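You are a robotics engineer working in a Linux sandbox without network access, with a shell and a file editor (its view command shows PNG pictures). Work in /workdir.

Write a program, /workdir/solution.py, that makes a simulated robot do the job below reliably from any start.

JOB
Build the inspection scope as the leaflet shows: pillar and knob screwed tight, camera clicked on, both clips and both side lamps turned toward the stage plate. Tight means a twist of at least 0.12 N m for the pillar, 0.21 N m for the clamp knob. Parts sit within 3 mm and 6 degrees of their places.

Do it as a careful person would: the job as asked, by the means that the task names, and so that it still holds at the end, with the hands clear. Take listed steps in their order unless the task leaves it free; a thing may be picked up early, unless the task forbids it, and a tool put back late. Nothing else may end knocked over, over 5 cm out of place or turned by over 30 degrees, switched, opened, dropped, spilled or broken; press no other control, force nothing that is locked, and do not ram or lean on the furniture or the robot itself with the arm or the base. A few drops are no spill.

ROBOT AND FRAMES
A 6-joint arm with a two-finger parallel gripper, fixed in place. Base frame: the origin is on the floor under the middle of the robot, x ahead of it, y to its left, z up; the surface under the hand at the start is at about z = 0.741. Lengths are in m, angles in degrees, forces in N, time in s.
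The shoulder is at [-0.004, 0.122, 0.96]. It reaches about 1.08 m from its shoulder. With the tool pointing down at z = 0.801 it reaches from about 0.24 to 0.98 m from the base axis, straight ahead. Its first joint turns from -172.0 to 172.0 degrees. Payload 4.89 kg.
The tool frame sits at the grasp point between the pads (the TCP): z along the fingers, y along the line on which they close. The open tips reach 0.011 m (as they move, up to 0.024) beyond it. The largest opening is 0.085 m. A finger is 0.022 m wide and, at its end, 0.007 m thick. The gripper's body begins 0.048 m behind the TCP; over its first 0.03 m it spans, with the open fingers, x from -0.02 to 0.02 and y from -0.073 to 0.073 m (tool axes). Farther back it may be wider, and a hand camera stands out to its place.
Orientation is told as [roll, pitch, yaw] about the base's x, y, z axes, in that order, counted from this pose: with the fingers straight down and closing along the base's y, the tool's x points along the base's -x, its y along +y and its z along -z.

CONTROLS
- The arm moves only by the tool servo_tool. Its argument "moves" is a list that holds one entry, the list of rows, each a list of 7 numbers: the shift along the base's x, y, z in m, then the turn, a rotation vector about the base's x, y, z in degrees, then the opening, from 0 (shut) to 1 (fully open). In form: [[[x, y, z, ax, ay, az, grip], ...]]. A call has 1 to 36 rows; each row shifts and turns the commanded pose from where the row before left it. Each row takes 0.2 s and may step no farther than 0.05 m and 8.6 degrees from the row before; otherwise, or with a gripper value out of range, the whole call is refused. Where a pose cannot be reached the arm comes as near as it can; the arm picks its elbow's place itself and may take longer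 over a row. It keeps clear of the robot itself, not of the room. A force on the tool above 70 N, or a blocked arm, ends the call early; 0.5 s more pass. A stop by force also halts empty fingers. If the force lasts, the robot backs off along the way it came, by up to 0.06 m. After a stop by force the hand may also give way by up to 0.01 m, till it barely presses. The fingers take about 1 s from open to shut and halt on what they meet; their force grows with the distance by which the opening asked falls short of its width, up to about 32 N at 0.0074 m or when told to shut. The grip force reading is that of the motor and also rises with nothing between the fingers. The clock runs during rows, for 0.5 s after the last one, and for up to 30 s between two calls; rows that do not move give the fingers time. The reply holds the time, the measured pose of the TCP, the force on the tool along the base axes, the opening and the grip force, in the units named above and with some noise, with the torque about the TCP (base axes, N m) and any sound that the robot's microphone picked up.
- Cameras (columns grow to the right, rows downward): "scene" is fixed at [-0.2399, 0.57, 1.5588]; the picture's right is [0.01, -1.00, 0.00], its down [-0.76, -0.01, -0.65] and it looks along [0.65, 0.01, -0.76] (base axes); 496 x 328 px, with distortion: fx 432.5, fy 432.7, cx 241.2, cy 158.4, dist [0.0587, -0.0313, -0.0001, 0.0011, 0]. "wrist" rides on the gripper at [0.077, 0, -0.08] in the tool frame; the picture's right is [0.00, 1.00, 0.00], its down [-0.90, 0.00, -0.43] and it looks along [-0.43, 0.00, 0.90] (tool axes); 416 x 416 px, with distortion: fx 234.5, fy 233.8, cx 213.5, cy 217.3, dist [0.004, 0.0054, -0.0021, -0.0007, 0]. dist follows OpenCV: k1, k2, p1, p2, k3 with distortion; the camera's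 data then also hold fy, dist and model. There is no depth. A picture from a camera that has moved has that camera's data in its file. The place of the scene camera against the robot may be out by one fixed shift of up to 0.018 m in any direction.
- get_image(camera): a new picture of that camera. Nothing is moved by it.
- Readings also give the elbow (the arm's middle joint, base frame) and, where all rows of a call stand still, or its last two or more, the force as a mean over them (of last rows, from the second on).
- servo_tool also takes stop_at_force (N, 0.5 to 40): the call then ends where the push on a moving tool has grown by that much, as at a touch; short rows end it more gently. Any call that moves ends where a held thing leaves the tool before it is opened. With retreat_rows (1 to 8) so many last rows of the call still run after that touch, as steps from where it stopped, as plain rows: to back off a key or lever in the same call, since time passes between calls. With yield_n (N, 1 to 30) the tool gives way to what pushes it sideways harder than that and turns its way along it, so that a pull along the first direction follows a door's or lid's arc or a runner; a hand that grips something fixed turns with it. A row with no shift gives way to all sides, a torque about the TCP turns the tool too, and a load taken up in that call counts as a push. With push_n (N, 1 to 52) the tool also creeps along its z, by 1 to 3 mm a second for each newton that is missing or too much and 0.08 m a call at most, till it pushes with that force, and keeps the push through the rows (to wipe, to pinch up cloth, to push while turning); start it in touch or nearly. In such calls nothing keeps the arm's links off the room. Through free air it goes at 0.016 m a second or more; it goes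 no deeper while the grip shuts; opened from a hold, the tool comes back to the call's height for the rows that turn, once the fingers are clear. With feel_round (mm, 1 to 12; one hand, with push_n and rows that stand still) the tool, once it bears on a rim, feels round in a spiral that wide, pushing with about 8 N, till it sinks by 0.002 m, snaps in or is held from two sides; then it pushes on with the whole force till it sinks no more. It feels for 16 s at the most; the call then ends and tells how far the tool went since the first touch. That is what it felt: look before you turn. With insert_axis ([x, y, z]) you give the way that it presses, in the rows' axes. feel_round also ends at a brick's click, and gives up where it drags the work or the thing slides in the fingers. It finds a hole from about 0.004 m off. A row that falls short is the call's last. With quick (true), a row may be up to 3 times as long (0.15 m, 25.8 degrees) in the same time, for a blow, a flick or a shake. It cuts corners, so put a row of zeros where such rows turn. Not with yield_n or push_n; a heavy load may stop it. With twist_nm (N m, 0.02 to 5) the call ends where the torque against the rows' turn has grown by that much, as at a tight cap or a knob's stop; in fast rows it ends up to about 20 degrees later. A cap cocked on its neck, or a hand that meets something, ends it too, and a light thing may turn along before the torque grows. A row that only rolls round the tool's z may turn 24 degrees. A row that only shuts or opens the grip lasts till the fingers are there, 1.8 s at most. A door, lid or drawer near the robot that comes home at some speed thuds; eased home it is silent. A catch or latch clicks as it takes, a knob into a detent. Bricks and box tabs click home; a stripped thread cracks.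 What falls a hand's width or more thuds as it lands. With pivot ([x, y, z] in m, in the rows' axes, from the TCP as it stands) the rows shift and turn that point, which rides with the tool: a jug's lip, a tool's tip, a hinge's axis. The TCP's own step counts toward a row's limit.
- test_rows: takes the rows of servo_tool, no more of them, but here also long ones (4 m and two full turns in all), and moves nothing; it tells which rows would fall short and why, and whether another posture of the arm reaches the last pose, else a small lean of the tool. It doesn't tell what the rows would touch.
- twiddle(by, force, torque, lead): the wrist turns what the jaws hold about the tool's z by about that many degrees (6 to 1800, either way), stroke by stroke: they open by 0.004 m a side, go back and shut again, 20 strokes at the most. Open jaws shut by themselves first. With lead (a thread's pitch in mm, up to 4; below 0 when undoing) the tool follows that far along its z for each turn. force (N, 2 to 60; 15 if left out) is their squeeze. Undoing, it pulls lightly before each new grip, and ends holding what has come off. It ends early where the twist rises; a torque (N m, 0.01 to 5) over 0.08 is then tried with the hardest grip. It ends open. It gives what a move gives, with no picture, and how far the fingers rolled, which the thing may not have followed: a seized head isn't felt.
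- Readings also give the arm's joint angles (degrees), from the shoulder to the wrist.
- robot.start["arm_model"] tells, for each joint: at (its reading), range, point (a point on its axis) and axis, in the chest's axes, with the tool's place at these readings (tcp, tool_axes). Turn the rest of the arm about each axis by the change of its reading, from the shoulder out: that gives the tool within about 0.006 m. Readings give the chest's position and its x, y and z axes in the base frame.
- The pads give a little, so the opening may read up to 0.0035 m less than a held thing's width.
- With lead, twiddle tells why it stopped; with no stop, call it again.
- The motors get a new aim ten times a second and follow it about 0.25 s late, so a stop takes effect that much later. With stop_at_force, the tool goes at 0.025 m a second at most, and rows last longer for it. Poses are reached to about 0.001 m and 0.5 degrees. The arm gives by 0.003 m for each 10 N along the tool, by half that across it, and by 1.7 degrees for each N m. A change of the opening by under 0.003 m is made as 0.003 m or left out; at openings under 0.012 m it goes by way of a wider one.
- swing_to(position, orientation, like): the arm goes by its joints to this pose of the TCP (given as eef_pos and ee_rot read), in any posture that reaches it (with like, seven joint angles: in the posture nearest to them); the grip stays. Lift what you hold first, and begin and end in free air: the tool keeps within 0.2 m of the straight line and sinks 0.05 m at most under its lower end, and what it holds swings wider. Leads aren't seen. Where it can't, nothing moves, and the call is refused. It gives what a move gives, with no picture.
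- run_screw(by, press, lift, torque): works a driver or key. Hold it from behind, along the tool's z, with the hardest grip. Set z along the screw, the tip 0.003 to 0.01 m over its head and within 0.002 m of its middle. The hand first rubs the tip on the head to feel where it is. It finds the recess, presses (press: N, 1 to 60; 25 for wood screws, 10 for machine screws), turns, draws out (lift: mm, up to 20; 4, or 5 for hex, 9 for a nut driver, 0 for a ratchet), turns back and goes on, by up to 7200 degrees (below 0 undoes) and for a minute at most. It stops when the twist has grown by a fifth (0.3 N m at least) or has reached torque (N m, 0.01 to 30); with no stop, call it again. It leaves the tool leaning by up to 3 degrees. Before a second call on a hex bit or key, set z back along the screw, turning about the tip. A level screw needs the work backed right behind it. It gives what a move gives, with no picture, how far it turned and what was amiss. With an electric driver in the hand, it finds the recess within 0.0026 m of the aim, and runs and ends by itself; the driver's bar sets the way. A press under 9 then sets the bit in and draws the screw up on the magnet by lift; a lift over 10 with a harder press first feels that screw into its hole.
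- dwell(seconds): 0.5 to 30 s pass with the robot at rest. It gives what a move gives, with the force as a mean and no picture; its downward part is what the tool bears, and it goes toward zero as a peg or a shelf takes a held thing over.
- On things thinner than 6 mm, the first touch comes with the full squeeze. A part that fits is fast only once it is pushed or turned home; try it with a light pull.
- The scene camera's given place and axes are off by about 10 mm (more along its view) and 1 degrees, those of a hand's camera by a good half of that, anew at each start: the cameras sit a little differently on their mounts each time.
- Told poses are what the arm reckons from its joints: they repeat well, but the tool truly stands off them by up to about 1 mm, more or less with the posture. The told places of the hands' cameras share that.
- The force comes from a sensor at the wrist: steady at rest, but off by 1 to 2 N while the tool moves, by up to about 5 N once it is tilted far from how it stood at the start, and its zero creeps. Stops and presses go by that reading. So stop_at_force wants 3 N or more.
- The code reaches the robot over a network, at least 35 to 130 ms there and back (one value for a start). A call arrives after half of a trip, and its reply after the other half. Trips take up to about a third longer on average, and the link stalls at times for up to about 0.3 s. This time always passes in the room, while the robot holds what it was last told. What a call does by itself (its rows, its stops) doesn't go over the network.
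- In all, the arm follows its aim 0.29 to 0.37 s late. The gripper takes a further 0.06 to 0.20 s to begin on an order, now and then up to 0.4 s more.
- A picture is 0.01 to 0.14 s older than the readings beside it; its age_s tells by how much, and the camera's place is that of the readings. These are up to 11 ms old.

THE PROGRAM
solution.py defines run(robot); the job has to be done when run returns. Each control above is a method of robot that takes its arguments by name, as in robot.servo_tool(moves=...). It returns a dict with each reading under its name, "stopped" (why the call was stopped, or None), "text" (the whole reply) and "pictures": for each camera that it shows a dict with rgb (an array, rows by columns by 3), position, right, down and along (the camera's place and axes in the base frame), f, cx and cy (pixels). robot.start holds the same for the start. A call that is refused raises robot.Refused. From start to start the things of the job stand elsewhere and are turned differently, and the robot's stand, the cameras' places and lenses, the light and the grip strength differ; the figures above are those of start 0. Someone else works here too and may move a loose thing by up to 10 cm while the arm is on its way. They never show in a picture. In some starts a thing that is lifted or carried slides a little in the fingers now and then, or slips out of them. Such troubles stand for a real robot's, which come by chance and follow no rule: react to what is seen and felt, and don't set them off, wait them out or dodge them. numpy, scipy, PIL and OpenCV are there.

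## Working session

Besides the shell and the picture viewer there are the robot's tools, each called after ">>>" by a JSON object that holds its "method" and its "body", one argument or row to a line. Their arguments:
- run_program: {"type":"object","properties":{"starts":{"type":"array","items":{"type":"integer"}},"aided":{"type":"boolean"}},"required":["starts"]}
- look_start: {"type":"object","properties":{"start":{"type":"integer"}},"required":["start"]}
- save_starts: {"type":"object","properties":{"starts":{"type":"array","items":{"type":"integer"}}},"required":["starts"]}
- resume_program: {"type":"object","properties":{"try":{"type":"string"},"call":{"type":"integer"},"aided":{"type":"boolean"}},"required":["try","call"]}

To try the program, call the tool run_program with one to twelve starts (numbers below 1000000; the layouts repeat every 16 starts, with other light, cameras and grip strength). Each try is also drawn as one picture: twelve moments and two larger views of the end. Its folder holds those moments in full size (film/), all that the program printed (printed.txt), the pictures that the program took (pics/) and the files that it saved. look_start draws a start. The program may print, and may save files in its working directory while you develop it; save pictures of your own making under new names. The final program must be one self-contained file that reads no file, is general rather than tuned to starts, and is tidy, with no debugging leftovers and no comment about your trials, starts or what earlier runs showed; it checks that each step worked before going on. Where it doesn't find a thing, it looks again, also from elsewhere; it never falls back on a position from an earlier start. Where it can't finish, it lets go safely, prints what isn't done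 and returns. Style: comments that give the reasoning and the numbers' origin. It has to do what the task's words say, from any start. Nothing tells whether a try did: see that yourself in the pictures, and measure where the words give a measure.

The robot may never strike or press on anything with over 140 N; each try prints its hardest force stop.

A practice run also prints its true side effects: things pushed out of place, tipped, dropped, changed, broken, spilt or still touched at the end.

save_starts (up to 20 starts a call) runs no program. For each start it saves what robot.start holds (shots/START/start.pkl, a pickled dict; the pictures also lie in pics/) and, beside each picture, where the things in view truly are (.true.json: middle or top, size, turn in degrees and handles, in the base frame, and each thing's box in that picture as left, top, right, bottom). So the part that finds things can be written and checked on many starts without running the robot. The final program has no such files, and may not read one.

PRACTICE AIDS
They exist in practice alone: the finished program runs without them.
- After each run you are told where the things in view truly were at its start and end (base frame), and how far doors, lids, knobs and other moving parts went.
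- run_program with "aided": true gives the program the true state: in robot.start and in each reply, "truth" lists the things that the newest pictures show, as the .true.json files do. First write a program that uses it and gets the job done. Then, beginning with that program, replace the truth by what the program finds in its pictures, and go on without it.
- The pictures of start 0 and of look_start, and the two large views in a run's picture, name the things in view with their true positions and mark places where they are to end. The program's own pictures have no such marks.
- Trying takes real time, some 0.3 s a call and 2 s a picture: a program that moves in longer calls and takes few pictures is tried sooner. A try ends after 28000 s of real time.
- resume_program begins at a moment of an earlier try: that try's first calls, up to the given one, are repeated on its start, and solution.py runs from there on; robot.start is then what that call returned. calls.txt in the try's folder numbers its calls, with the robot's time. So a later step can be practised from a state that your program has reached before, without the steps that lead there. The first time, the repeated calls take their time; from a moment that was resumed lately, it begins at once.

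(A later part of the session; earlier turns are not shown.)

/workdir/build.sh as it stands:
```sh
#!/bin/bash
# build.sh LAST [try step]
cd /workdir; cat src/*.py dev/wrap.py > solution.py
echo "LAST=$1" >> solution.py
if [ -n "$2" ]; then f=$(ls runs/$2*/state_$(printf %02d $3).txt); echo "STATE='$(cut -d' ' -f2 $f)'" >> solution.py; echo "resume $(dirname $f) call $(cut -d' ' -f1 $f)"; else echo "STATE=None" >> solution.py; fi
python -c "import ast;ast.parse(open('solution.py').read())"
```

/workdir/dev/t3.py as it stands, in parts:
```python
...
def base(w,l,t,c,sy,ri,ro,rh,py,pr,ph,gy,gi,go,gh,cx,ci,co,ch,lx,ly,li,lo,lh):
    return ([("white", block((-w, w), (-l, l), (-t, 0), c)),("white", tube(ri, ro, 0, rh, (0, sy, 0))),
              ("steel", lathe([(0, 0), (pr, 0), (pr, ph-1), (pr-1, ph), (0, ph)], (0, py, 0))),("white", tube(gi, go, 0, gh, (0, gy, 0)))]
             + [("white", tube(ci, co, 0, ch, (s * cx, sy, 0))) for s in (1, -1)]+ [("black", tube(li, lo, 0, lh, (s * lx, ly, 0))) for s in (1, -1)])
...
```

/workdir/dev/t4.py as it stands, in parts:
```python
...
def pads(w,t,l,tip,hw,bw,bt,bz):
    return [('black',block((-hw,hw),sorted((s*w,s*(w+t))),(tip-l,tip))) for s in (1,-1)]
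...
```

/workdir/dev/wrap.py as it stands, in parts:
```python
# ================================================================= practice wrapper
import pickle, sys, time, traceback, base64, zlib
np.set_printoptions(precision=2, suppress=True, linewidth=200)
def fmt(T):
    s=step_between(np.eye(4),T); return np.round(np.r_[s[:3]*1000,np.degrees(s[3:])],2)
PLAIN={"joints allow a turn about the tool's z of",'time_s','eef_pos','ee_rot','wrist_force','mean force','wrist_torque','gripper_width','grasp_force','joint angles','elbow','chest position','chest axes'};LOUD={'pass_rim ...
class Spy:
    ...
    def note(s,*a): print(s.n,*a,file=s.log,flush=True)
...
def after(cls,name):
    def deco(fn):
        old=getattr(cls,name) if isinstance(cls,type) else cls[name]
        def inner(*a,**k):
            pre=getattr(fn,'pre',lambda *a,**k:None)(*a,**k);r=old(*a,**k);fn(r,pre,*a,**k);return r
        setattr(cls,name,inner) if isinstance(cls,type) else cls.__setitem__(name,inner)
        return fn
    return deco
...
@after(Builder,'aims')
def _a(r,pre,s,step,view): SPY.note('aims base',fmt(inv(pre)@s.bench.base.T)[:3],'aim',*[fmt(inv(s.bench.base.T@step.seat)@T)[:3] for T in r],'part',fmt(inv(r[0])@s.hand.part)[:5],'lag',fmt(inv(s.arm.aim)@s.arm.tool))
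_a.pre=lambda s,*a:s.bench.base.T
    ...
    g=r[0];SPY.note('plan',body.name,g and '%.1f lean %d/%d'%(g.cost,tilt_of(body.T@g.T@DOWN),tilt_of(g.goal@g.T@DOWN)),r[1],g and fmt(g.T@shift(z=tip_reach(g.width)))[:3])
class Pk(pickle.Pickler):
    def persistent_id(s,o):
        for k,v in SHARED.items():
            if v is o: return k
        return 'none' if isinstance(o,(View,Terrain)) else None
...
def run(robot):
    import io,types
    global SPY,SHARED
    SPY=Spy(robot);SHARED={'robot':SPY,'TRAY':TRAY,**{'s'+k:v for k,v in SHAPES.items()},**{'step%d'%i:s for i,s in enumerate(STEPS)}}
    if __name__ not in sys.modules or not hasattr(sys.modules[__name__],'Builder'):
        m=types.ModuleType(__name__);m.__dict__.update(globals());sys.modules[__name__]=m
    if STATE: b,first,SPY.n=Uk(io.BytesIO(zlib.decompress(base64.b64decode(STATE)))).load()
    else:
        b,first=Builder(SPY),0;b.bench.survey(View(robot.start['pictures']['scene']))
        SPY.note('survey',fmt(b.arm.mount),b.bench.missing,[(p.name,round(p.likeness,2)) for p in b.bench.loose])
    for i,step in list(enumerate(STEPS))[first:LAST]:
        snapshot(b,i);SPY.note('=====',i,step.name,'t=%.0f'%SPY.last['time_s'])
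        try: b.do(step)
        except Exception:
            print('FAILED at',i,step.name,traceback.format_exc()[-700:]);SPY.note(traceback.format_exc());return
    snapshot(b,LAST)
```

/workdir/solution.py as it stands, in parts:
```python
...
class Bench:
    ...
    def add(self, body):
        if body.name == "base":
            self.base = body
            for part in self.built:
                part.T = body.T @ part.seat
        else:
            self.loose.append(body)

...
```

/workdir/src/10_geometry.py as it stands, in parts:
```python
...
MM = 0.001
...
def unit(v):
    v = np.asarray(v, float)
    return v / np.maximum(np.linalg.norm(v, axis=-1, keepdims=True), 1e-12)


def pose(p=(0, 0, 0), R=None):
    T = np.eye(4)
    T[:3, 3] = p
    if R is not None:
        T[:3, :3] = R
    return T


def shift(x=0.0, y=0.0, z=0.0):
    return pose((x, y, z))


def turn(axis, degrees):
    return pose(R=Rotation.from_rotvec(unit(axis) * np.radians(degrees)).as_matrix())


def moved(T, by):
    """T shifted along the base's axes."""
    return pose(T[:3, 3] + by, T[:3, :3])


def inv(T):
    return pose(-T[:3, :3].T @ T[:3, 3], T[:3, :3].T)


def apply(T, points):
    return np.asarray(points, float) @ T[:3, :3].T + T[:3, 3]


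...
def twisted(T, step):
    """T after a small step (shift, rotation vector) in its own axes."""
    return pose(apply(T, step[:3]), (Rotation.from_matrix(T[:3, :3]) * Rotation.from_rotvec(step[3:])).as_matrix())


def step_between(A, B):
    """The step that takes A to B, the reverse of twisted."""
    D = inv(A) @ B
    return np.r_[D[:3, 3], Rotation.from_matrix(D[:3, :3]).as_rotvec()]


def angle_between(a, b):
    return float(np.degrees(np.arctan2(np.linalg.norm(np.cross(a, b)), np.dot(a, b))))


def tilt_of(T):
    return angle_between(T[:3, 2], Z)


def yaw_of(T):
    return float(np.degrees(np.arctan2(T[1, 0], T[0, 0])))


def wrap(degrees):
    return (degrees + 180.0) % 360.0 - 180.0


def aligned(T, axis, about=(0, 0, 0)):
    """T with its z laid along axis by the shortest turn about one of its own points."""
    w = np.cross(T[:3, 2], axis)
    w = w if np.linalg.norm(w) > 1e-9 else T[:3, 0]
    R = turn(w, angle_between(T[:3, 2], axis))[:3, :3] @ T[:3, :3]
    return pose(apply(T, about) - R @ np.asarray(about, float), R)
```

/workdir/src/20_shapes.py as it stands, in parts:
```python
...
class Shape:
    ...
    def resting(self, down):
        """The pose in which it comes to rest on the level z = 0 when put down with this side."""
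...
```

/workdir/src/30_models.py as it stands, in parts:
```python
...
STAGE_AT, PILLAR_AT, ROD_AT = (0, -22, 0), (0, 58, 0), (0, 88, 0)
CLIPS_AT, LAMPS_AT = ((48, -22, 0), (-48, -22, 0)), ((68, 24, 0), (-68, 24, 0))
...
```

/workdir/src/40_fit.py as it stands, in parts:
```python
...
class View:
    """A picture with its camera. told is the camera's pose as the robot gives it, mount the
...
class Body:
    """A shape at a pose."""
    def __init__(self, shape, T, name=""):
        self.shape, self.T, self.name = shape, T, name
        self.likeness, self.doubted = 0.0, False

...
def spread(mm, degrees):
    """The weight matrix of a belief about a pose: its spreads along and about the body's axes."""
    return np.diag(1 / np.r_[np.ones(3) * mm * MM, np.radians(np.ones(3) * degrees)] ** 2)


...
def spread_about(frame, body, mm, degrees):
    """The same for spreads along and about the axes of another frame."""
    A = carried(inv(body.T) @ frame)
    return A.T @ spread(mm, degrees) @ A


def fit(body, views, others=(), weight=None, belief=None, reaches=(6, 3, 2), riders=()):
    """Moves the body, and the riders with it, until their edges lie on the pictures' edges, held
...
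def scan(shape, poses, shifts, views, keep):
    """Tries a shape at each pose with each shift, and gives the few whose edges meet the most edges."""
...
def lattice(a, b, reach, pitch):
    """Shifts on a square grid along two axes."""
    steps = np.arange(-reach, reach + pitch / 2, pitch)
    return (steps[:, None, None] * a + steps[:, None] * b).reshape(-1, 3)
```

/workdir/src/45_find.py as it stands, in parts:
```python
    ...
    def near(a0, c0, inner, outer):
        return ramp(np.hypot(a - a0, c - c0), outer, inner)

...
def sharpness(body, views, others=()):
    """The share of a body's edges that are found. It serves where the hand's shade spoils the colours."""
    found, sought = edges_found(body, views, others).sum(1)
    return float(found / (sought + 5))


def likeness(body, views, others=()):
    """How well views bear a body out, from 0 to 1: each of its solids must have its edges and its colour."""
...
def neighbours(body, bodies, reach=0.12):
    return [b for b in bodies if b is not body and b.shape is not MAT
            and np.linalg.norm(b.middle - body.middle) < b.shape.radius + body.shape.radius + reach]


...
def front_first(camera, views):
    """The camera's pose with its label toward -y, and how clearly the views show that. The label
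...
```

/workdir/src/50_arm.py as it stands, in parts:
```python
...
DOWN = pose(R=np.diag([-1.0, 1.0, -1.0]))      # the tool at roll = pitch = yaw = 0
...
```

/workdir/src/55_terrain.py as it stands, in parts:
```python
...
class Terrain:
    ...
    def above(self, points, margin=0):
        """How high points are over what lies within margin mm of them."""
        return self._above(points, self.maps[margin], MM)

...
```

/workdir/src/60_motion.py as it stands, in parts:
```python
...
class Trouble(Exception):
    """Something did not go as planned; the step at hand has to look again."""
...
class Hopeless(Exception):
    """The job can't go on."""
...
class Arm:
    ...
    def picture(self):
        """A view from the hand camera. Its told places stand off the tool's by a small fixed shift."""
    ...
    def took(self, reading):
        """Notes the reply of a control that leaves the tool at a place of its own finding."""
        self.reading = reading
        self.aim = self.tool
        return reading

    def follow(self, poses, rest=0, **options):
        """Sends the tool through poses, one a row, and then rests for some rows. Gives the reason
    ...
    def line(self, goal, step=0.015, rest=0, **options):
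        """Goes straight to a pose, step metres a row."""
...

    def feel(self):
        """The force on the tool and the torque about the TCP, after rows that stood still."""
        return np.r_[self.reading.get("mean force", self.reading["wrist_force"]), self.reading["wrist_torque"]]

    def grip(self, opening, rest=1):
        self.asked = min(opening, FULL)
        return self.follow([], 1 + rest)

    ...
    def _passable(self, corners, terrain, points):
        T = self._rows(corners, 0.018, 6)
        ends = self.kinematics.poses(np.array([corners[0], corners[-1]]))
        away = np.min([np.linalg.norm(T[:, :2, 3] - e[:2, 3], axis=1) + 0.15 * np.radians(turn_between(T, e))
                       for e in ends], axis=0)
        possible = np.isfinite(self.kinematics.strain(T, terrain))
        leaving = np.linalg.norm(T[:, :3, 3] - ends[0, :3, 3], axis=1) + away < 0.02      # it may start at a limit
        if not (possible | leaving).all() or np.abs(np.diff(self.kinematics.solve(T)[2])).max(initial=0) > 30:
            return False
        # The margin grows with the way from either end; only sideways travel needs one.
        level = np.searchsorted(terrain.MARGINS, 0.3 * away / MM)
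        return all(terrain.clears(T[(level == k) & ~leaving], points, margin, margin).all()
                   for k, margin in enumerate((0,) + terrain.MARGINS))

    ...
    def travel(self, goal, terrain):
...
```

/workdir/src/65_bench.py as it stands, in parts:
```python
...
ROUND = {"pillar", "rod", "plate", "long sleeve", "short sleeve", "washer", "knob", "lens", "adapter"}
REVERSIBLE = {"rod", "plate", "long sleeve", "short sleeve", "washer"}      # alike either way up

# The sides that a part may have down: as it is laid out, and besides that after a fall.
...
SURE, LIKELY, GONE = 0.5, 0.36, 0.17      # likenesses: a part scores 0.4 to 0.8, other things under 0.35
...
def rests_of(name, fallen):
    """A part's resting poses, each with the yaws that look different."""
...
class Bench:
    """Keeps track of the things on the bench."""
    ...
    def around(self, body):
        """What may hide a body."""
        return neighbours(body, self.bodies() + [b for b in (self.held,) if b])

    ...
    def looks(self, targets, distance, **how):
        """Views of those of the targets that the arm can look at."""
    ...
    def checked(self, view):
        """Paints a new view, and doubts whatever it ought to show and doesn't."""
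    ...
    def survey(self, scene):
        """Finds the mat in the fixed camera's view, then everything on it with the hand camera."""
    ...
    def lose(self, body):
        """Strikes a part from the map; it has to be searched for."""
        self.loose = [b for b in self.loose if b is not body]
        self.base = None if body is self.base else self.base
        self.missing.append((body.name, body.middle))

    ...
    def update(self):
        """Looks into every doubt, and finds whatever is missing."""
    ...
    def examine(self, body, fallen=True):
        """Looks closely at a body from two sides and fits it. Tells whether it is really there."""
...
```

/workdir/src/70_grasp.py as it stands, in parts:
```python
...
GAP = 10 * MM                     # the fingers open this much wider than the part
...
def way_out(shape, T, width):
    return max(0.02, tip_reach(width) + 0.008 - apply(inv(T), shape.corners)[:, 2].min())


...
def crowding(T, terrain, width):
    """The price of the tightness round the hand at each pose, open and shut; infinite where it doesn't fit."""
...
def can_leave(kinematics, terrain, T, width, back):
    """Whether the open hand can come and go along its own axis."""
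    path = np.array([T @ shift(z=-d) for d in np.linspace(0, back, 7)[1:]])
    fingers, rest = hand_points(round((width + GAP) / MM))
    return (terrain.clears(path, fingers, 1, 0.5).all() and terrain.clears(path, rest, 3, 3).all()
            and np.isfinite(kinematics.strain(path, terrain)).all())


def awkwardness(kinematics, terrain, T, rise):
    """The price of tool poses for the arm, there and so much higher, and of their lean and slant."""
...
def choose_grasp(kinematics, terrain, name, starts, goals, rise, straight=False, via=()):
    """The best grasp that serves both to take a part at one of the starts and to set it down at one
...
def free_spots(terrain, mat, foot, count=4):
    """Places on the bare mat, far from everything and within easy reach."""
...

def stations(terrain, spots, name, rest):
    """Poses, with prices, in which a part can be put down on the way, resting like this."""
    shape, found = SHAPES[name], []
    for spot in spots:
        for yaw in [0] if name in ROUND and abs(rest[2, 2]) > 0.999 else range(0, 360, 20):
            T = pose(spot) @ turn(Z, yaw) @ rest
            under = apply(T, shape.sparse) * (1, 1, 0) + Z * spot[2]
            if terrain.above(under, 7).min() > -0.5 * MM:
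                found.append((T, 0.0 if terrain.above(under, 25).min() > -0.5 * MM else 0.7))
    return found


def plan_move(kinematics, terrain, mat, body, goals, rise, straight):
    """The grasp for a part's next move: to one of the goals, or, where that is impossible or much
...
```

```bash
cd /workdir && sed -n '/^def front_first/,$p' src/45_find.py; sed -n '/^class Kinematics/,$p' src/50_arm.py | grep -n "def \|\"\"\"" ; cat src/55_terrain.py | sed -n 1,60p
```

```text
def front_first(camera, views):
    """The camera's pose with its label toward -y, and how clearly the views show that. The label
    is a light band 29 mm up one face, and a dark port lies 22.5 mm up the face opposite."""
    def mark(face, view, width, height):
        u, v = np.meshgrid(np.linspace(-width, width, 12), np.linspace(-1.5, 1.5, 3))
        patches = [view.project(apply(face, np.dstack([u, 0 * u - 23, v + z]) * MM)) for z in (height, 37, 15)]
        if unit(view.eye - apply(face, (0, -0.023, 0.026))) @ -face[:3, 1] < 0.3 or not view.shows(np.array(patches)).all():
            return np.nan
        middle, above, below = (np.log(sample(view.smooth, p)[..., 1].mean() + 5) for p in patches)
        return np.median([middle - above, middle - below, 0])

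    def seen(marks):
        marks = [m for m in marks if not np.isnan(m)]
        return np.mean(marks) if marks else 0.0

    faces = [camera.T @ turn(Z, 90 * k) for k in range(4)]
    scores = np.array([seen(mark(faces[k], v, 12, 29) for v in views) - seen(mark(faces[k - 2], v, 4.5, 22.5) for v in views)
                       for k in range(4)])
    return faces[scores.argmax()], scores.max() - np.sort(scores)[-2]
2:    """The arm's inverse kinematics, in the posture that it starts in (elbow up, wrist down).
3:    The lengths are taken from the start's arm_model."""
5:    def __init__(self, start):
11:        def across(v):
19:    def solve(self, T):
20:        """For tool poses (n, 4, 4): the elbow's bend, the second wrist joint and the roll joint in
21:        degrees (the bend is 0 out of reach), and points along the links with their radii."""
46:    def coordinates(self, T):
47:        """A pose as azimuth, radius, height, lean (two numbers) and spin. Going straight in these
48:        goes round the robot, and the spin is counted so that the roll joint never has to wrap."""
58:    def poses(self, c):
64:    def strain(self, T, terrain):
65:        """0 for easy poses, more near the arm's limits, and infinite where it can't go or where a
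66:        link would touch the room, the hand camera or the fingers."""


# ---------------------------------------------------------------- what is in the way

class Terrain:
    """The height of all that stands on the bench, on a millimetre grid in the mat's frame, and the
    same with everything grown by margins. What is clear of it stays clear when lifted straight up."""
    LOW, SIZE = np.array([-0.62, -0.46]), (900, 1200)
    MARGINS = (1, 3, 7, 15, 25)

    def __init__(self, mat, bodies):
        self.back = inv(mat)
        tri = np.concatenate([apply(self.back @ b.T, b.shape.triangles) for b in bodies])
        tri = tri[np.cross(tri[:, 1] - tri[:, 0], tri[:, 2] - tri[:, 0])[:, 2] > 1e-10]
        tops = tri[:, :, 2].max(1)
        cells = np.round((tri[:, :, :2] - self.LOW) / MM * 16).astype(np.int32)
        height = np.full(self.SIZE, -MAT_THICKNESS, np.float32)
        for i in np.argsort(tops):
            cv2.fillConvexPoly(height, cells[i], float(tops[i]), shift=4)
        self.maps = {0: height}
        for margin in range(1, self.MARGINS[-1] + 1):       # crosses and squares by turns grow it roundly
            height = cv2.dilate(height, cv2.getStructuringElement((cv2.MORPH_RECT, cv2.MORPH_CROSS)[margin % 2], (3, 3)))
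            if margin in self.MARGINS:
                self.maps[margin] = height
        # The lowest place for the middle of a link: a ball of 46 mm, and 10 mm to spare.
        r2 = 0.053 ** 2 - ((np.indices((23, 23)) - 11) ** 2).sum(0) * (5 * MM) ** 2
        self.for_links = ndimage.grey_dilation(self.maps[3][::5, ::5], footprint=r2 > 0,
                                               structure=np.sqrt(np.maximum(r2, 0)), mode="nearest")

    def _above(self, points, heights, pitch):
        p = apply(self.back, points)
        column = np.clip((p[..., 0] - self.LOW[0]) / pitch + 0.5, 0, heights.shape[1] - 1).astype(int)
        row = np.clip((p[..., 1] - self.LOW[1]) / pitch + 0.5, 0, heights.shape[0] - 1).astype(int)
        return p[..., 2] - heights[row, column]

    def above(self, points, margin=0):
        """How high points are over what lies within margin mm of them."""
        return self._above(points, self.maps[margin], MM)

    def carrying(self, shape, T):
        """The pose T of a shape, raised or lowered onto the ground that lies under most of it."""
        points = apply(T, shape.skin[::3])
        return moved(T, Z * (np.median(points[:, 2] - self.above(points)) - apply(T, shape.corners)[:, 2].min()))

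    def link_gap(self, balls):
        return self._above(balls, self.for_links, 5 * MM).min(-1)

    def clears(self, T, points, margin, height):
        """For each pose, whether its points keep margin mm to the side and height mm over everything."""
        return self.above(spread_out(T, points), margin).min(1) > height * MM

    def in_sight(self, eye, target, near):
        """Whether nothing stands between the eye and the last stretch, near, before the target."""
        way = np.linalg.norm(eye - target)
        return bool(self.above(target + unit(eye - target) * np.arange(near, way, 3 * MM)[:, None]).min(initial=1) > 0)
```

```bash
cd /workdir && cat > src/75_steps.py <<'E'


# ---------------------------------------------------------------- the leaflet's steps

class Step:
    """A part's seat in the base's frame, in mm. rims: how far above its seat it meets each rim that
    it has to pass; mate: the part with the lowest of them. A screw has the torque that makes it
    tight (N m), its pitch, and the height over its seat at which its thread begins."""

    def __init__(self, name, at, z, rims, mate=None, yaw=0.0, torque=0.0, pitch=0.0, thread=0.0):
        self.name, self.mate, self.torque, self.pitch, self.thread = name, mate, torque, pitch * MM, thread * MM
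        self.seat = pose((np.array(at) + Z * z) * MM) @ turn(Z, yaw)
        self.rims = [rim * MM for rim in rims]


def toward_stage(at):
    return np.degrees(np.arctan2(STAGE_AT[1] - at[1], STAGE_AT[0] - at[0]))


STEPS = [Step("pillar", PILLAR_AT, 0, [12], torque=0.12, pitch=1.25, thread=5.5),
         Step("rod", ROD_AT, 0, [22]),
         Step("plate", STAGE_AT, 0, [3.2]),
         Step("long sleeve", PILLAR_AT, 0, [128], "pillar"),
         *(Step("clip", at, 0.7, [7.3], yaw=toward_stage(at)) for at in CLIPS_AT),
         Step("ring lamp", PILLAR_AT, 60, [72, 68], "pillar"),
         Step("short sleeve", PILLAR_AT, 78, [50], "pillar"),
         Step("lens arm", PILLAR_AT, 108, [24, 20], "pillar"),
         Step("washer", PILLAR_AT, 130, [18], "pillar"),
         Step("knob", PILLAR_AT, 136, [12], "pillar", torque=0.21, pitch=1.0, thread=6.5),
         *(Step("lamp", at, 1.5, [12.5], yaw=toward_stage(at)) for at in LAMPS_AT),
         Step("lens", STAGE_AT, 82, [48], "lens arm"),
         Step("adapter", STAGE_AT, 158, [18], "lens"),
         Step("camera", STAGE_AT, 194, [6], "adapter")]
SWIVELS = {"clip", "lamp", "camera"}      # these can still be turned in their seats
E
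cat > src/80_hand.py <<'E'


# ---------------------------------------------------------------- taking, carrying and letting go

class Hand:
    """Handles one part at a time, and keeps track of how it sits between the pads."""

    def __init__(self, arm, bench):
        self.arm, self.bench, self.grasp = arm, bench, None

    @property
    def part(self):
        """The pose of the held part."""
        return self.arm.tool @ self.arm.in_hand

    def holding(self):
        """Empty fingers shut fully. The pads give, so a held part reads up to 3.5 mm too thin."""
        return self.arm.opening > self.grasp.width / 3 - MM

    def move(self, T, step=0.015, rest=0, **options):
        """Takes the held part straight to a pose. Gives the reason for a stop by force, if any."""
        stop = self.arm.line(T @ inv(self.arm.in_hand), step, rest, **options)
        if not self.holding():
            raise Trouble("it slipped out")
        return stop

    def take(self, body, grasp):
        """Shuts the fingers on a part, after a last look from just over it."""
        arm, bench = self.arm, self.bench
        arm.grip(grasp.width + GAP)
        arm.travel(body.T @ grasp.T @ shift(z=-grasp.back), bench.terrain())
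        view = bench.checked(arm.picture())
        if any(b.doubted for b in [body] + neighbours(body, bench.loose, 0.05)):
            raise Trouble("things have moved")
        fit(body, [view], bench.around(body), spread_about(pose(body.middle), body, (1, 1, 0.3), (0.1, 0.1, 1)), reaches=(4, 2, 2))
        self.grasp, goal = grasp, body.T @ grasp.T
        arm.recentre()
        arm.line(goal @ shift(z=-grasp.back + 0.004), rest=2)
        arm.recentre()
        stop = arm.line(goal @ shift(z=-0.005), 0.005, rest=2, stop_at_force=6)
        stop = stop or arm.line(goal, 0.0012, rest=2, stop_at_force=4)
        if not stop or np.linalg.norm((arm.tool - goal)[:3, 3]) < 2 * MM:
            if stop:
                arm.line(moved(arm.aim, Z * 0.8 * MM))
            arm.grip(0, rest=2)
        if not -4.5 * MM < arm.opening - grasp.width < 3 * MM:
            body.doubted = True
            self.draw_back()
            raise Trouble("the grasp missed")
        # The pads centre the part and turn it square to them.
        contact = inv(arm.tool) @ body.T @ grasp.contact @ turn(X, -90)
        contact = aligned(moved(contact, -Y * contact[1, 3]), Y) @ turn(X, 90)
        self.seat(contact @ inv(grasp.contact), body)
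        bench.loose = [b for b in bench.loose if b is not body]
        bench.built = [b for b in bench.built if b is not body]
        bench.held = body

    def seat(self, in_hand, body):
        self.arm.in_hand, self.arm.load = in_hand, apply(in_hand, body.shape.sparse)

    def rise_for(self, T):
        """How far the part has to be raised from a pose to be clear of everything by 15 mm."""
        return max(0.0, 0.015 - self.bench.terrain().above(apply(T, self.bench.held.shape.sparse), 7).min())

    def lift(self):
        """Raises the part clear of everything. Tells whether it came along."""
        arm = self.arm
        stop = arm.line(moved(arm.aim, Z * self.rise_for(self.part)), 0.005, rest=4, stop_at_force=25)
        if stop or not self.holding():
            return False
        self.sight(self.bench.checked(arm.picture()))
        return True

    def sight(self, view):
        """Fits the held part. It can slide on the pads and turn about their line, and a pin about its own."""
        body, arm = self.bench.held, self.arm
        others = self.bench.around(body)
        believed = view.tool @ arm.in_hand
        contact = believed @ self.grasp.contact

        def attempt(T, mm, degrees):
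            body.T = T
            weight = spread_about(T @ self.grasp.contact, body, (mm, 0.4, mm), (0.3, degrees, 3))
            fit(body, [view], others, weight, reaches=(5, 3, 2, 2))
            return sharpness(body, [view], others), body.T

        best = near = attempt(believed, 0.5, 1.5)
        if near[0] < SURE or np.linalg.norm((near[1] @ self.grasp.contact - contact)[:3, 3]) > 0.8 * MM:
            poses = [contact @ turn(Y, a) @ inv(self.grasp.contact) for a in range(-40, 41, 4)]
            shifts = lattice(contact[:3, 0], contact[:3, 2], 0.015, 0.0015)
            for T in [near[1]] + scan(body.shape, poses, shifts, [view], 4):
                score, T = attempt(T, 3, 5)
                jump = np.abs(apply(T, body.shape.corners) - apply(near[1], body.shape.corners)).max()
                if score > max(0.4, best[0], near[0] + min(0.1, 0.02 * jump / MM)):      # a far jump needs more proof
                    best = score, T
        body.likeness, body.T = best if best[0] > GONE else (best[0], believed)
        self.seat(inv(view.tool) @ body.T, body)
        if abs(arm.opening - self.grasp.width) > 4 * MM:      # the pads have slid to a thinner place
            self.grasp.width = arm.opening

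    def as_planned(self):
        """Whether the part still sits in the hand about as it was taken."""
        S = self.arm.in_hand @ self.grasp.T
        return np.linalg.norm(S[:3, 3]) < 1.5 * MM and angle_between(self.arm.in_hand[:3, 2], self.grasp.T[2, :3]) < 2.5

    def suited(self, places, rise):
        """Of places (pose, price), the best for the part as it now sits in the hand; None if none will do."""
        terrain, kinematics, width = self.bench.terrain(), self.arm.kinematics, self.grasp.width
        if not places:
            return None
        tools = np.array([T for T, _ in places]) @ inv(self.arm.in_hand)
        price = awkwardness(kinematics, terrain, tools, rise) + [price for _, price in places]
        some = np.isfinite(price)
        price[some] += crowding(tools[some], terrain, width)
        return next((places[k][0] for k in np.argsort(price)[:np.isfinite(price).sum()]
                     if can_leave(kinematics, terrain, tools[k], width, self.grasp.back)), None)

    def carry(self, T):
        """Takes the part to above a pose."""
        self.arm.travel(moved(T, Z * self.rise_for(T)) @ inv(self.arm.in_hand), self.bench.terrain())
        if not self.holding():
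            raise Trouble("it slipped out")
        self.arm.recentre()

    def set_down(self, T):
        """Puts the part on the mat, by touch."""
        self.carry(T)
        self.sight(self.bench.checked(self.arm.picture()))
        if not self.as_planned():
            T = self.suited([(T, 0.0)], 0.02)
        if T is None:
            raise Trouble("it has shifted in the fingers")
        if not self.move(moved(T, Z * 0.004), 0.005, rest=2, stop_at_force=5):
            self.move(moved(T, -Z * 0.004), 0.0008, rest=2, stop_at_force=3.5)
        self.bench.loose.append(self.let_go())

    def park(self):
        """Puts the part down on a free spot, in whichever way its place in the hand allows."""
        body, terrain = self.bench.held, self.bench.terrain()
        spots = free_spots(terrain, self.bench.mat, self.arm.kinematics.foot)
        rests = [rest for rest, _ in rests_of(body.name, True)]
        T = self.suited([(T, price + 2 * k) for k, rest in enumerate(rests)
                         for T, price in stations(terrain, spots, body.name, rest, 20)], 0.02)
        if T is None:
            T = pose(spots[0], self.part[:3, :3])
            T = moved(T, Z * (spots[0][2] - apply(T, body.shape.corners)[:, 2].min()))
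        self.grasp.T = inv(self.arm.in_hand)
        self.set_down(T)

    def let_go(self):
        body, self.bench.held = self.bench.held, None
        body.T = self.part
        self.arm.load = np.zeros((0, 3))
        self.draw_back(way_out(body.shape, inv(self.arm.in_hand), self.grasp.width))
        return body

    def draw_back(self, back=None):
        """Opens the fingers and takes them off the part along the tool's axis."""
        arm = self.arm
        arm.grip(self.grasp.width + GAP, rest=2)
        if arm.line(arm.aim @ shift(z=-(back or self.grasp.back)), 0.005, rest=1, stop_at_force=15):
            arm.line(moved(arm.aim, Z * 0.03), 0.005, stop_at_force=25)


def turned(T, axis, degrees, sink=0.0):
    """A pose turned about the z of the frame axis, and lowered along it."""
    return axis @ turn(Z, degrees) @ shift(z=-sink) @ inv(axis) @ T
E
cat > src/85_job.py <<'E'


# ---------------------------------------------------------------- building

# Offsets to try when a part lands on a rim: the aim itself, then rings round it, 0.65 mm apart.
PECKS = [np.zeros(3)] + [turn(Z, 360 * (k + 0.5 * ring) / (6 * ring))[:3, 0] * 0.65 * ring * MM
                         for ring in (1, 2, 3) for k in range(6 * ring)]
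STIFFNESS = 6.7 / MM          # of the arm across the tool, as stated, in N per m
TIGHTER = 1.5                 # times the torque asked for: the wrist reads it to about 0.03 N m


class Builder:
    def __init__(self, robot):
        self.robot, self.arm = robot, Arm(robot)
        self.bench = Bench(self.arm)
        self.hand = Hand(self.arm, self.bench)

    def built(self, name):
        return next(b for b in self.bench.built if b.name == name)

    def seat_of(self, step):
        return self.bench.base.T @ step.seat

    def goals(self, step):
        """The poses in which a part may go in, with prices: one that must be turned later costs more."""
        price = 0.0 if step.name in ROUND else 1.5
        yaws = range(0, 360, 15) if step.name in ROUND | {"clip", "lamp"} else [0]
        return [(self.seat_of(step) @ turn(Z, yaw), price * (yaw != 0)) for yaw in yaws]

    # ------------------------------------------------------------ lining up

    def sight_base(self, views):
        bench = self.bench
        others = [b for b in bench.around(bench.base) if b not in bench.built]
        fit(bench.base, views, others, spread((2, 2, 1), (0.1, 0.1, 1)), aligned(bench.base.T, Z), (6, 3, 2, 2), bench.built)

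    def aims(self, step, yaw, view):
        """For each rim, the pose at seat level in line with which the part passes it, from a new view."""
        bench = self.bench
        self.sight_base([view])
        self.hand.sight(view)
        seat = self.seat_of(step)
        if step.mate:
            mate = self.built(step.mate)
            probe = Body(mate.shape, mate.T)
            fit(probe, [view], bench.around(mate), spread((0.4, 0.4, 0.1), (0.02, 0.02, 0.3)), reaches=(2, 2))
            at = apply(inv(mate.step.seat), step.seat[:3, 3] + Z * step.rims[-1])
            seat = moved(seat, (apply(probe.T, at) - seat[:3, 3]) * (1, 1, 0))
        seat = seat @ turn(Z, yaw_of(inv(seat) @ aligned(self.hand.part, seat[:3, 2])) if step.name in ROUND else yaw)
        if len(step.rims) == 1:
            return [seat]
        rod = self.built("rod")                             # it leans in its socket
        probe = Body(rod.shape, rod.T)
        weight = spread_about(rod.T @ shift(z=0.011), rod, (0.2, 0.2, 0.1), (1, 1, 0.1))
        fit(probe, [view], bench.around(rod), weight, reaches=(6, 3, 2))
        return [moved(seat, (apply(probe.T, (0, 0, 0.132)) - apply(seat, (0, 0.03, step.rims[0]))) * (1, 1, 0)), seat]

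    def line_up(self, step, goal):
        """Brings the part to 4 mm over its first rim, seeing it and the base in the same pictures."""
        hand, bench, arm = self.hand, self.bench, self.arm
        yaw = yaw_of(inv(self.seat_of(step)) @ goal)
        hand.carry(goal)
        for k in range(5):
            view = bench.checked(arm.picture())
            if bench.base.doubted:
                raise Trouble("the base has moved")
            before = arm.in_hand
            aims = self.aims(step, yaw, view)
            if k > 1 and np.linalg.norm((arm.in_hand - before)[:3, 3]) < 0.6 * MM:
                break
            if not hand.as_planned() and hand.suited([(aims[-1], 0.0)], 0.0) is None:
                raise Trouble("it has shifted in the fingers")
            hover = aims[0] @ shift(z=step.rims[0] + 0.004)
            hand.move(moved(hover, Z * max(0.0, (hand.part - hover)[2, 3])), 0.004, rest=2)
            if hand.move(hover, 0.004, rest=3, stop_at_force=5):
                raise Trouble("it met something on the way down")
            arm.recentre()
        return aims

    # ------------------------------------------------------------ putting in

    def height(self, aim):
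        return (inv(aim) @ self.hand.part)[2, 3]

    def pass_rim(self, aim, rim, free):
        """Feels the part over a rim: it is told to go 2.7 mm lower, so the arm's give presses it on
        with some 8 N unless it goes in. Gives the aim at which it went in."""
        hand, arm = self.hand, self.arm
        for offset in PECKS:
            for _ in range(3):
                at = moved(aim, offset)
                hand.move(moved(at, Z * (rim + 1.2 * MM)), 0.002, rest=1)
                hand.move(moved(at, Z * (rim - 2.7 * MM)), 0.001, rest=4)
                force = (arm.feel() - free)[:3]
                if force[2] < 2.5:
                    return moved(at, force * (1, 1, 0) / STIFFNESS)
                rim = min(max(rim, self.height(aim) - 0.5 * MM), rim + 2 * MM)
                hand.move(moved(at, Z * (rim + 1.2 * MM)), 0.002)
                if np.linalg.norm(force[:2]) < 0.3 * force[2]:
                    break
                offset = offset + unit(force * (1, 1, 0)) * 0.5 * MM      # a chamfer points the way
        raise Trouble("it doesn't go in")

    def lower(self, step, goal, floor):
        """Feels the part in, and down until it bears at about a height over its seat. Gives its aim
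        and what the wrist reads in free air."""
        hand, arm = self.hand, self.arm
        aims = self.line_up(step, goal)
        free = arm.feel()
        for aim, rim in zip(aims, step.rims):
            aim = self.pass_rim(aim, rim, free)
        for _ in range(4):
            stop = self.height(aim) > floor + 0.006 and hand.move(aim @ shift(z=floor + 0.004), 0.003, 2, stop_at_force=8)
            if not stop:
                hand.move(aim @ shift(z=floor - 0.004), 0.0008, rest=3, stop_at_force=6)
            if self.height(aim) < floor + 2.2 * MM:
                return aim, free
            aim = self.pass_rim(aim, self.height(aim), free)
        raise Trouble("it doesn't go home")

    def click(self, step, goal):
        aim, free = self.lower(step, goal, 0.002)
        for _ in range(20):
            self.arm.line(moved(self.arm.aim, -Z * 1.2 * MM), 0.0012, rest=3)
            SPY.note("push", fmt(inv(aim) @ self.hand.part)[:3])
            if self.arm.feel()[2] > 40:
                break
        self.arm.line(self.arm.tool, rest=2)

    def screw(self, step, goal):
        hand, arm = self.hand, self.arm
        self.lower(step, goal, step.thread)
        if goal[:3, 2] @ (goal @ hand.grasp.T)[:3, 2] > -0.999:
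            return self.strokes(step)
        if not hand.as_planned():                           # take it anew, along its axis
            straight = aligned(hand.part, Z) @ hand.grasp.T
            arm.grip(hand.grasp.width + GAP, rest=2)
            arm.line(straight, 0.003, rest=2)
            hand.seat(inv(hand.grasp.T), self.bench.held)
        for _ in range(5):
            reply = arm.took(self.robot.twiddle(by=1800, force=15, torque=TIGHTER * step.torque, lead=step.pitch / MM))
            if reply["stopped"]:
                return

    def strokes(self, step):
        hand, arm, terrain = self.hand, self.arm, self.bench.terrain()
        axis, start, width = aligned(hand.part, Z), arm.tool, hand.grasp.width
        angles = np.arange(-75, 76, 5)
        tools = np.array([[turned(start, axis, a, sink) for a in angles] for sink in (-MM, step.thread)])
        good = np.isfinite(awkwardness(arm.kinematics, terrain, tools, 0.0).sum(0) + crowding(tools[1], terrain, width))
        low = angles[~good & (angles < 0)].max(initial=-80) + 5
        high = angles[~good & (angles > 0)].min(initial=80) - 5
        SPY.note("range", low, high)
        a, rolled = 0, 0.0
        while rolled < 360 * (step.thread / step.pitch + 2):
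            arm.follow([], 3)
            free = arm.feel()
            rows = [turned(start, axis, b, 0.7 * MM + step.pitch * (rolled + a - b) / 360) for b in np.arange(a, low - 1, -2.5)]
            stop = arm.follow(rows, 2, twist_nm=0.07)
            b = yaw_of(inv(axis) @ arm.tool @ inv(start) @ axis)
            rolled += a - b
            SPY.note("stroke", round(rolled), np.round(arm.feel() - free, 2))
            if stop:
                for k in range(25):
                    arm.follow([turned(arm.aim, axis, -2)], 3)
                    SPY.note("twist", round(yaw_of(inv(axis) @ arm.tool @ inv(start) @ axis) - b, 1), np.round(arm.feel() - free, 2))
                    if (arm.feel() - free)[5] > 3 * step.torque:
                        break
                if (arm.feel() - free)[5] > TIGHTER * step.torque:
                    return
            arm.grip(width + GAP, rest=2)
            arm.follow([turned(start, axis, c, step.pitch * rolled / 360) for c in np.linspace(b, high, 2 + int((high - b) / 6))], 2)
            arm.grip(0, rest=2)
            a = high

    # ------------------------------------------------------------ checking

    def inspect(self, body, views):
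        """Fits a part on the base to views from two sides, or up to four where it is hard to make out."""
        bench, size = self.bench, body.shape.radius
        believed = inv(bench.base.T) @ body.T
        for k in range(4):
            views += bench.looks([body.middle], 0.14 + size, apart=views, size=size + 0.03)
            if len(views) > 1:
                self.sight_base(views)
                body.T = bench.base.T @ believed
                fit(body, views, bench.around(body), spread_about(pose(body.middle), body, (2, 2, 1), 3), reaches=(6, 3, 2))
                body.likeness = likeness(body, views, bench.around(body))
                if body.likeness > LIKELY:
                    break
        body.doubted, body.seat = False, inv(bench.base.T) @ body.T

    def confirm(self, step, body):
        """Looks whether a part that left the hand sits in its seat. If not, it is loose or missing again."""
        bench = self.bench
        if body.name != step.name or np.linalg.norm((body.T - self.seat_of(step))[:2, 3]) > 0.02:
            bench.lose(body)
            return False
        bench.loose.append(body)
        views = [bench.checked(self.arm.picture())]
        self.inspect(body, views)
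        seat = self.seat_of(step)
        if body.likeness < SURE:                            # it may have stuck on its way, or slid on
            yaw = yaw_of(inv(seat) @ body.T)
            poses = [seat @ turn(Z, yaw + a) for a in (range(0, 360, 10) if step.name in ("clip", "lamp") else [0])]
            for T in scan(body.shape, poses, np.arange(0, step.rims[0] + 0.004, MM)[:, None] * Z, views, 3):
                probe = Body(body.shape, T)
                fit(probe, views, bench.around(body), spread_about(pose(probe.middle), probe, 2, 3), reaches=(4, 2))
                probe.likeness = likeness(probe, views, bench.around(body))
                if probe.likeness > body.likeness + 0.1:
                    body.T, body.likeness = probe.T, probe.likeness
        off = inv(seat) @ body.T
        if body.likeness < GONE:
            bench.lose(body)
        elif abs(off[2, 3]) < 2.8 * MM and np.linalg.norm(off[:2, 3]) < 4.5 * MM and tilt_of(off) < 8:
            bench.loose.remove(body)
            body.step, body.seat = step, inv(bench.base.T) @ body.T
            bench.built.append(body)
        return body in bench.built

    def askew(self, body):
        """The turn that would set a seated part right."""
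        return -yaw_of(inv(self.seat_of(body.step)) @ body.T) if body.name in SWIVELS else 0.0

    def swivel(self, body):
        """Takes hold of a seated part and turns it toward its right yaw, as far as one grasp allows."""
        bench, hand, arm = self.bench, self.hand, self.arm
        wanted, axis, options = self.askew(body), aligned(body.T, Z), []
        for share in (1, 1 / 2, 1 / 3, 1 / 5):
            way = [turned(body.T, axis, a) for a in np.linspace(0, share * wanted, 3 + int(abs(share * wanted) / 12))]
            grasp = choose_grasp(arm.kinematics, bench.terrain(body), body.name, [(way[0], 0.0)], [(way[-1], 0.0)], 0.01, via=way[1:-1])
            if grasp:
                options.append((grasp.cost + 1 / share, share, grasp))
                if grasp.cost < 6:
                    break
        if not options:
            raise Hopeless(f"there is no way to turn the {body.name}")
        _, share, grasp = min(options, key=lambda option: option[0])
        hand.take(body, grasp)
        axis, start = aligned(hand.part, Z), arm.aim
        angle = -yaw_of(inv(self.seat_of(body.step)) @ hand.part) if share == 1 else share * wanted
        arm.follow([turned(start, axis, a) for a in np.linspace(0, angle, 2 + int(abs(angle) / 3))], 3, stop_at_force=15)
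        self.confirm(body.step, hand.let_go())

    # ------------------------------------------------------------ the steps

    def face_front(self, camera):
        """Looks at the camera's sides until it is clear which one bears the label."""
        views = list(camera.views)
        ahead = yaw_of(self.bench.ahead(camera.middle) @ DOWN)
        for azimuth in sorted((yaw_of(camera.T) + 90 * k for k in range(4)), key=lambda a: abs(wrap(a - ahead))):
            views += self.bench.looks([camera.middle], 0.14, like=turn(Z, azimuth) @ turn(Y, -35) @ DOWN, size=0.045)
            camera.T, margin = front_first(camera, views)
            if margin > 0.15:
                return

    def fetch(self, step):
        """Takes a part for the step, or one that is in its way. Tells whether the grasp can place it."""
        bench, kinematics = self.bench, self.arm.kinematics
        for body in [b for b in bench.loose if b.name == step.name]:
            bench.looks([body.middle], 0.3, size=0.15)
            if not bench.examine(body):
                bench.lose(body)
            if bench.missing or any(b.doubted for b in bench.loose):
                raise Trouble("things have moved")
            if body.name == "camera":
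                self.face_front(body)
            grasp, final = plan_move(kinematics, bench.terrain(body), bench.mat, body, self.goals(step),
                                     step.rims[0] + 0.02, bool(step.torque))
            if grasp:
                self.hand.take(body, grasp)
                return final
        for other in sorted(neighbours(body, bench.loose, 0.06), key=lambda b: np.linalg.norm(b.middle - body.middle)):
            terrain = bench.terrain(other)
            spots = free_spots(bench.terrain(), bench.mat, kinematics.foot)
            places = stations(terrain, spots, other.name, other.shape.resting(-other.T[2, :3]))
            grasp = places and choose_grasp(kinematics, terrain, other.name, [(other.T, 0.0)], places, 0.03)
            if grasp and bench.examine(other):
                self.hand.take(other, grasp)
                return False
        raise Hopeless(f"there is no way to take the {step.name}")

    def attempt(self, step):
        """Goes on with a step from wherever the last attempt left it."""
        bench, hand = self.bench, self.hand
        fresh = bench.held is None
        if fresh:
            bench.update()
            if step.mate == "lens arm":                     # tightening the knob shifts it a little
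                self.inspect(self.built(step.mate), [])
            self.final, self.failures = self.fetch(step), 0
        if not hand.lift():
            return self.confirm(step, hand.let_go())
        if not fresh:
            self.failures += 1
            bench.update()
        planned = fresh and hand.as_planned()
        if not self.final:
            return hand.set_down(hand.grasp.goal) if planned else hand.park()
        goal = hand.grasp.goal if planned else hand.suited(self.goals(step), step.rims[0] + 0.02)
        if goal is None or self.failures > 2:
            return hand.park()
        if step.torque:
            self.screw(step, goal)
        elif step.name == "camera":
            self.click(step, goal)
        else:
            self.lower(step, goal, 0.0)
        self.confirm(step, hand.let_go())

    def do(self, step):
        for _ in range(16):
            body = next((b for b in self.bench.built if b.step is step), None)
            try:
                if body is None:
                    self.attempt(step)
                elif abs(self.askew(body)) > 2.5:
                    self.swivel(body)
                else:
                    return
            except Trouble as trouble:
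                print(f"{step.name}: {trouble}")
        raise Hopeless(f"the {step.name} could not be fitted")


def run(robot):
    builder = Builder(robot)
    builder.bench.survey(View(robot.start["pictures"]["scene"]))
    for step in STEPS:
        builder.do(step)
E
python - <<'E'
def sub(f,a,b):
    s=open(f).read(); assert a in s,(f,a); open(f,'w').write(s.replace(a,b,1))
sub('src/60_motion.py','''    def feel(self):''','''    def recentre(self):
        """The joints stick and slip by some 0.5 mm, and a stop leaves the aim uncertain. Counting half
        of the gap between tool and aim as lasting removes a steady error without chasing the chance one."""
        self.aim = twisted(self.aim, step_between(self.aim, self.tool) / 2)

    def feel(self):''')
sub('src/60_motion.py','''        # The margin grows with''','''        leaving |= (away < MM) & (T[:, 2, 3] >= ends[0, 2, 3]) & (np.linalg.norm(T[:, :2, 3] - ends[0, :2, 3], axis=1) < MM)
        # Going straight up is always free. The margin grows with''')
sub('src/60_motion.py','the way from either end; only sideways travel needs one.','the sideways travel from either end.')
sub('src/70_grasp.py','def stations(terrain, spots, name, rest):','def stations(terrain, spots, name, rest, spin=360):')
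sub('src/70_grasp.py','resting like this."""','resting like this. spin: the step\n    between the yaws of a round part that stands."""')
sub('src/70_grasp.py','for yaw in [0] if name in ROUND and abs(rest[2, 2]) > 0.999 else range(0, 360, 20):','for yaw in range(0, 360, spin if name in ROUND and abs(rest[2, 2]) > 0.999 else 20):')
sub('src/65_bench.py','''REVERSIBLE = {"rod", "plate", "long sleeve", "short sleeve", "washer"}      # alike either way up
''','')
sub('src/40_fit.py','self.likeness, self.doubted = 0.0, False','self.likeness, self.doubted, self.views = 0.0, False, []')
sub('dev/wrap.py',"def _a(r,pre,s,step,view)","def _a(r,pre,s,step,yaw,view)")
sub('dev/wrap.py',"class Pk(","""@after(Builder,'confirm')
def _c(r,pre,s,step,body): SPY.note('confirm',body.name,r,'%.2f'%body.likeness,s.bench.base and fmt(inv(s.seat_of(step))@body.T))
@after(Builder,'lower')
def _l(r,pre,s,*a): SPY.note('home',fmt(inv(r[0])@s.hand.part)[:3],(s.arm.feel()-r[1])[:3])
@after(Bench,'recover')
def _r(r,pre,s,name): SPY.note('recovered',name)
@after(globals(),'front_first')
def _f(r,pre,*a): SPY.note('front %.2f yaw %.0f'%(r[1],yaw_of(r[0])))
@after(Hand,'take')
def _t(r,pre,s,body,g): SPY.note('took',body.name,'w%.1f'%(s.arm.opening*1000),fmt(s.arm.in_hand@g.T))
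def print(*a): SPY.note('PRINT',*a)
class Pk(""")
sub('dev/wrap.py',"print('FAILED at'","builtins.print('FAILED at'")
sub('dev/wrap.py',"import pickle,","import builtins, pickle,")
sub('dev/wrap.py',"LOUD={'pass_rim','stroke'}","LOUD={'pass_rim'}")
E
./build.sh 16 012_start7 15
```

```text
resume runs/012_start7 call 637
```

>>> {"method": "resume_program", "body": {
  "try": "runs/012_start7",
  "call": 637
}}

```text
start 7: the program crashed; ended at 1531 s after 0 calls; force stops 0; side effects: none; picture: runs/013_start7/film.png
truly, at the start (base frame, m): scope base middle [0.75, 0.014, 0.76], turned -90.0 degrees; stage plate middle [0.778, 0.279, 0.746], turned 98.0 degrees; stage clip middle [0.522, -0.114, 0.75], turned 67.0 degrees; side lamp middle [0.897, -0.11, 0.749], turned 69.0 degrees; stage clip middle [0.575, -0.053, 0.75], turned 146.0 degrees; side lamp middle [0.73, -0.255, 0.754], turned -134.0 degrees; guide rod middle [0.796, -0.258, 0.813], turned -90.0 degrees; long sleeve middle [0.494, -0.3, 0.772], turned 97.0 degrees; short sleeve middle [0.624, -0.201, 0.762], turned -1.0 degrees; ring lamp middle [0.753, 0.186, 0.751], turned -86.0 degrees; lens arm middle [0.571, 0.355, 0.753], turned 75.0 degrees; top washer middle [0.586, -0.322, 0.757], turned -90.0 degrees; zoom lens middle [0.614, 0.176, 0.789], turned -22.0 degrees; camera adapter middle [0.958, -0.306, 0.762], turned -77.0 degrees; pillar middle [0.796, -0.322, 0.821], turned -90.0 degrees; clamp knob middle [0.729, -0.396, 0.755], turned 50.0 degrees
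truly, at the end (base frame, m): scope base middle [0.75, 0.014, 0.76], turned -90.0 degrees; stage plate middle [0.728, 0.014, 0.76], turned 119.0 degrees; stage clip middle [0.728, -0.021, 0.767], turned 89.0 degrees; side lamp middle [0.786, 0.075, 0.792], turned -33.0 degrees; stage clip middle [0.727, 0.048, 0.767], turned -90.0 degrees; side lamp middle [0.768, -0.044, 0.793], turned 123.0 degrees; guide rod middle [0.838, 0.014, 0.822], turned 72.0 degrees; long sleeve middle [0.808, 0.014, 0.786], turned -123.0 degrees; short sleeve middle [0.808, 0.014, 0.849], turned -31.0 degrees; ring lamp middle [0.769, 0.015, 0.825], turned -91.0 degrees; lens arm middle [0.775, 0.015, 0.875], turned -91.0 degrees; top washer middle [0.809, 0.014, 0.889], turned -141.0 degrees; zoom lens middle [0.729, 0.016, 0.884], turned 99.0 degrees; camera adapter middle [0.729, 0.016, 0.933], turned 89.0 degrees; clamp knob middle [0.808, 0.014, 0.905], turned -168.0 degrees; video camera middle [0.753, -0.116, 0.77], turned -167.0 degrees
Traceback (most recent call last):
  File "solution.py", line 2385, in run
    snapshot(b,i);SPY.note('=====',i,step.name,'t=%.0f'%SPY.last['time_s'])
                  ~~~~~~~~^^^^^^^^^^^^^^^^^^^^^^^^^^^^^^^^^^^^^^^^^^^^^^^^^
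  File "solution.py", line 2305, in note
    def note(s,*a): print(s.n,*a,file=s.log,flush=True)
                    ~~~~~^^^^^^^^^^^^^^^^^^^^^^^^^^^^^^
TypeError: print() got an unexpected keyword argument 'file'
```

```bash
cd /workdir && sed -i 's/def note(s,\*a): print(/def note(s,*a): builtins.print(/' dev/wrap.py && ./build.sh 16 012_start7 15; python -m pyflakes solution.py 2>&1 | head -5; cat > dev/undef.py <<'E'
import ast,sys,builtins,symtable
src=open(sys.argv[1]).read();top=symtable.symtable(src,'x','exec')
g={s.get_name() for s in top.get_symbols() if s.is_assigned() or s.is_imported() or s.is_namespace()}|set(dir(builtins))
used=set()
def walk(t):
    for s in t.get_symbols():
        if s.is_global() and s.is_referenced():
            used.add(s.get_name())
            if s.get_name() not in g: print('undefined',s.get_name(),t.get_name())
        if t.get_type()=='function' and s.is_local() and s.is_assigned() and not s.is_referenced() and s.get_name()!='_' and not any(s.get_name() in [x.get_name() for x in c.get_symbols() if x.is_free()] for c in t.get_children()): print('unused local',s.get_name(),t.get_name())
    for c in t.get_children(): walk(c)
walk(top)
print('unused globals',[s.get_name() for s in top.get_symbols() if s.get_name() not in used and not s.is_referenced()])
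T=ast.parse(src);attrs={n.attr for n in ast.walk(T) if isinstance(n,ast.Attribute) and isinstance(n.ctx,ast.Load)}
print('unused attrs',{n.attr for n in ast.walk(T) if isinstance(n,ast.Attribute) and isinstance(n.ctx,ast.Store)}-attrs,{f.name for c in ast.walk(T) if isinstance(c,ast.ClassDef) for f in c.body if isinstance(f,ast.FunctionDef)}-attrs)
E
cat src/*.py > v/all.py; python dev/undef.py v/all.py
```

```text
resume runs/012_start7 call 637
python3.13: No module named pyflakes
unused local hull within
unused local colour __init__
unused local gx ridges
unused local gy ridges
unused local around paint
unused local h paint
unused local w paint
unused local seen front_first
unused local u mark
unused local v mark
unused local c wire
unused local k genexpr
unused local T find_tray
unused local middle recover
unused local y recover
unused local ground examine
unused local place examine
unused local heights placings
unused local kind crowding
unused local price goals
unused local free click
undefined SPY click
undefined fmt click
undefined SPY strokes
unused local k strokes
unused local sink strokes
unused local k inspect
unused local yaw confirm
unused local axis swivel
unused local start swivel
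unused globals ['itertools', 'PAD_LENGTH', 'PAD_WIDTH', 'run']
unused attrs set() {'__init__', 'on_level'}
```

>>> {"method": "resume_program", "body": {
  "try": "runs/012_start7",
  "call": 637
}}

```text
start 7: the program ran to its end; ended at 1634 s after 60 calls; force stops 0; side effects: none; picture: runs/014_start7/film.png
truly, at the start (base frame, m): scope base middle [0.75, 0.014, 0.76], turned -90.0 degrees; stage plate middle [0.778, 0.279, 0.746], turned 98.0 degrees; stage clip middle [0.522, -0.114, 0.75], turned 67.0 degrees; side lamp middle [0.897, -0.11, 0.749], turned 69.0 degrees; stage clip middle [0.575, -0.053, 0.75], turned 146.0 degrees; side lamp middle [0.73, -0.255, 0.754], turned -134.0 degrees; guide rod middle [0.796, -0.258, 0.813], turned -90.0 degrees; long sleeve middle [0.494, -0.3, 0.772], turned 97.0 degrees; short sleeve middle [0.624, -0.201, 0.762], turned -1.0 degrees; ring lamp middle [0.753, 0.186, 0.751], turned -86.0 degrees; lens arm middle [0.571, 0.355, 0.753], turned 75.0 degrees; top washer middle [0.586, -0.322, 0.757], turned -90.0 degrees; zoom lens middle [0.614, 0.176, 0.789], turned -22.0 degrees; camera adapter middle [0.958, -0.306, 0.762], turned -77.0 degrees; pillar middle [0.796, -0.322, 0.821], turned -90.0 degrees; clamp knob middle [0.729, -0.396, 0.755], turned 50.0 degrees
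truly, at the end (base frame, m): scope base middle [0.75, 0.014, 0.76], turned -90.0 degrees; stage plate middle [0.728, 0.014, 0.76], turned 119.0 degrees; side lamp middle [0.786, 0.075, 0.792], turned -33.0 degrees; stage clip middle [0.728, 0.048, 0.767], turned -90.0 degrees; side lamp middle [0.768, -0.044, 0.793], turned 123.0 degrees; guide rod middle [0.838, 0.015, 0.822], turned 72.0 degrees; long sleeve middle [0.808, 0.014, 0.786], turned -123.0 degrees; short sleeve middle [0.808, 0.014, 0.849], turned -31.0 degrees; ring lamp middle [0.77, 0.014, 0.825], turned -90.0 degrees; lens arm middle [0.775, 0.015, 0.875], turned -90.0 degrees; top washer middle [0.809, 0.014, 0.889], turned -141.0 degrees; zoom lens middle [0.729, 0.015, 0.884], turned 100.0 degrees; camera adapter middle [0.729, 0.015, 0.933], turned 89.0 degrees; clamp knob middle [0.808, 0.014, 0.905], turned -167.0 degrees; video camera middle [0.729, 0.015, 0.972], turned -90.0 degrees; leaflet middle [1.068, 0.022, 0.875], turned -90.0 degrees
```

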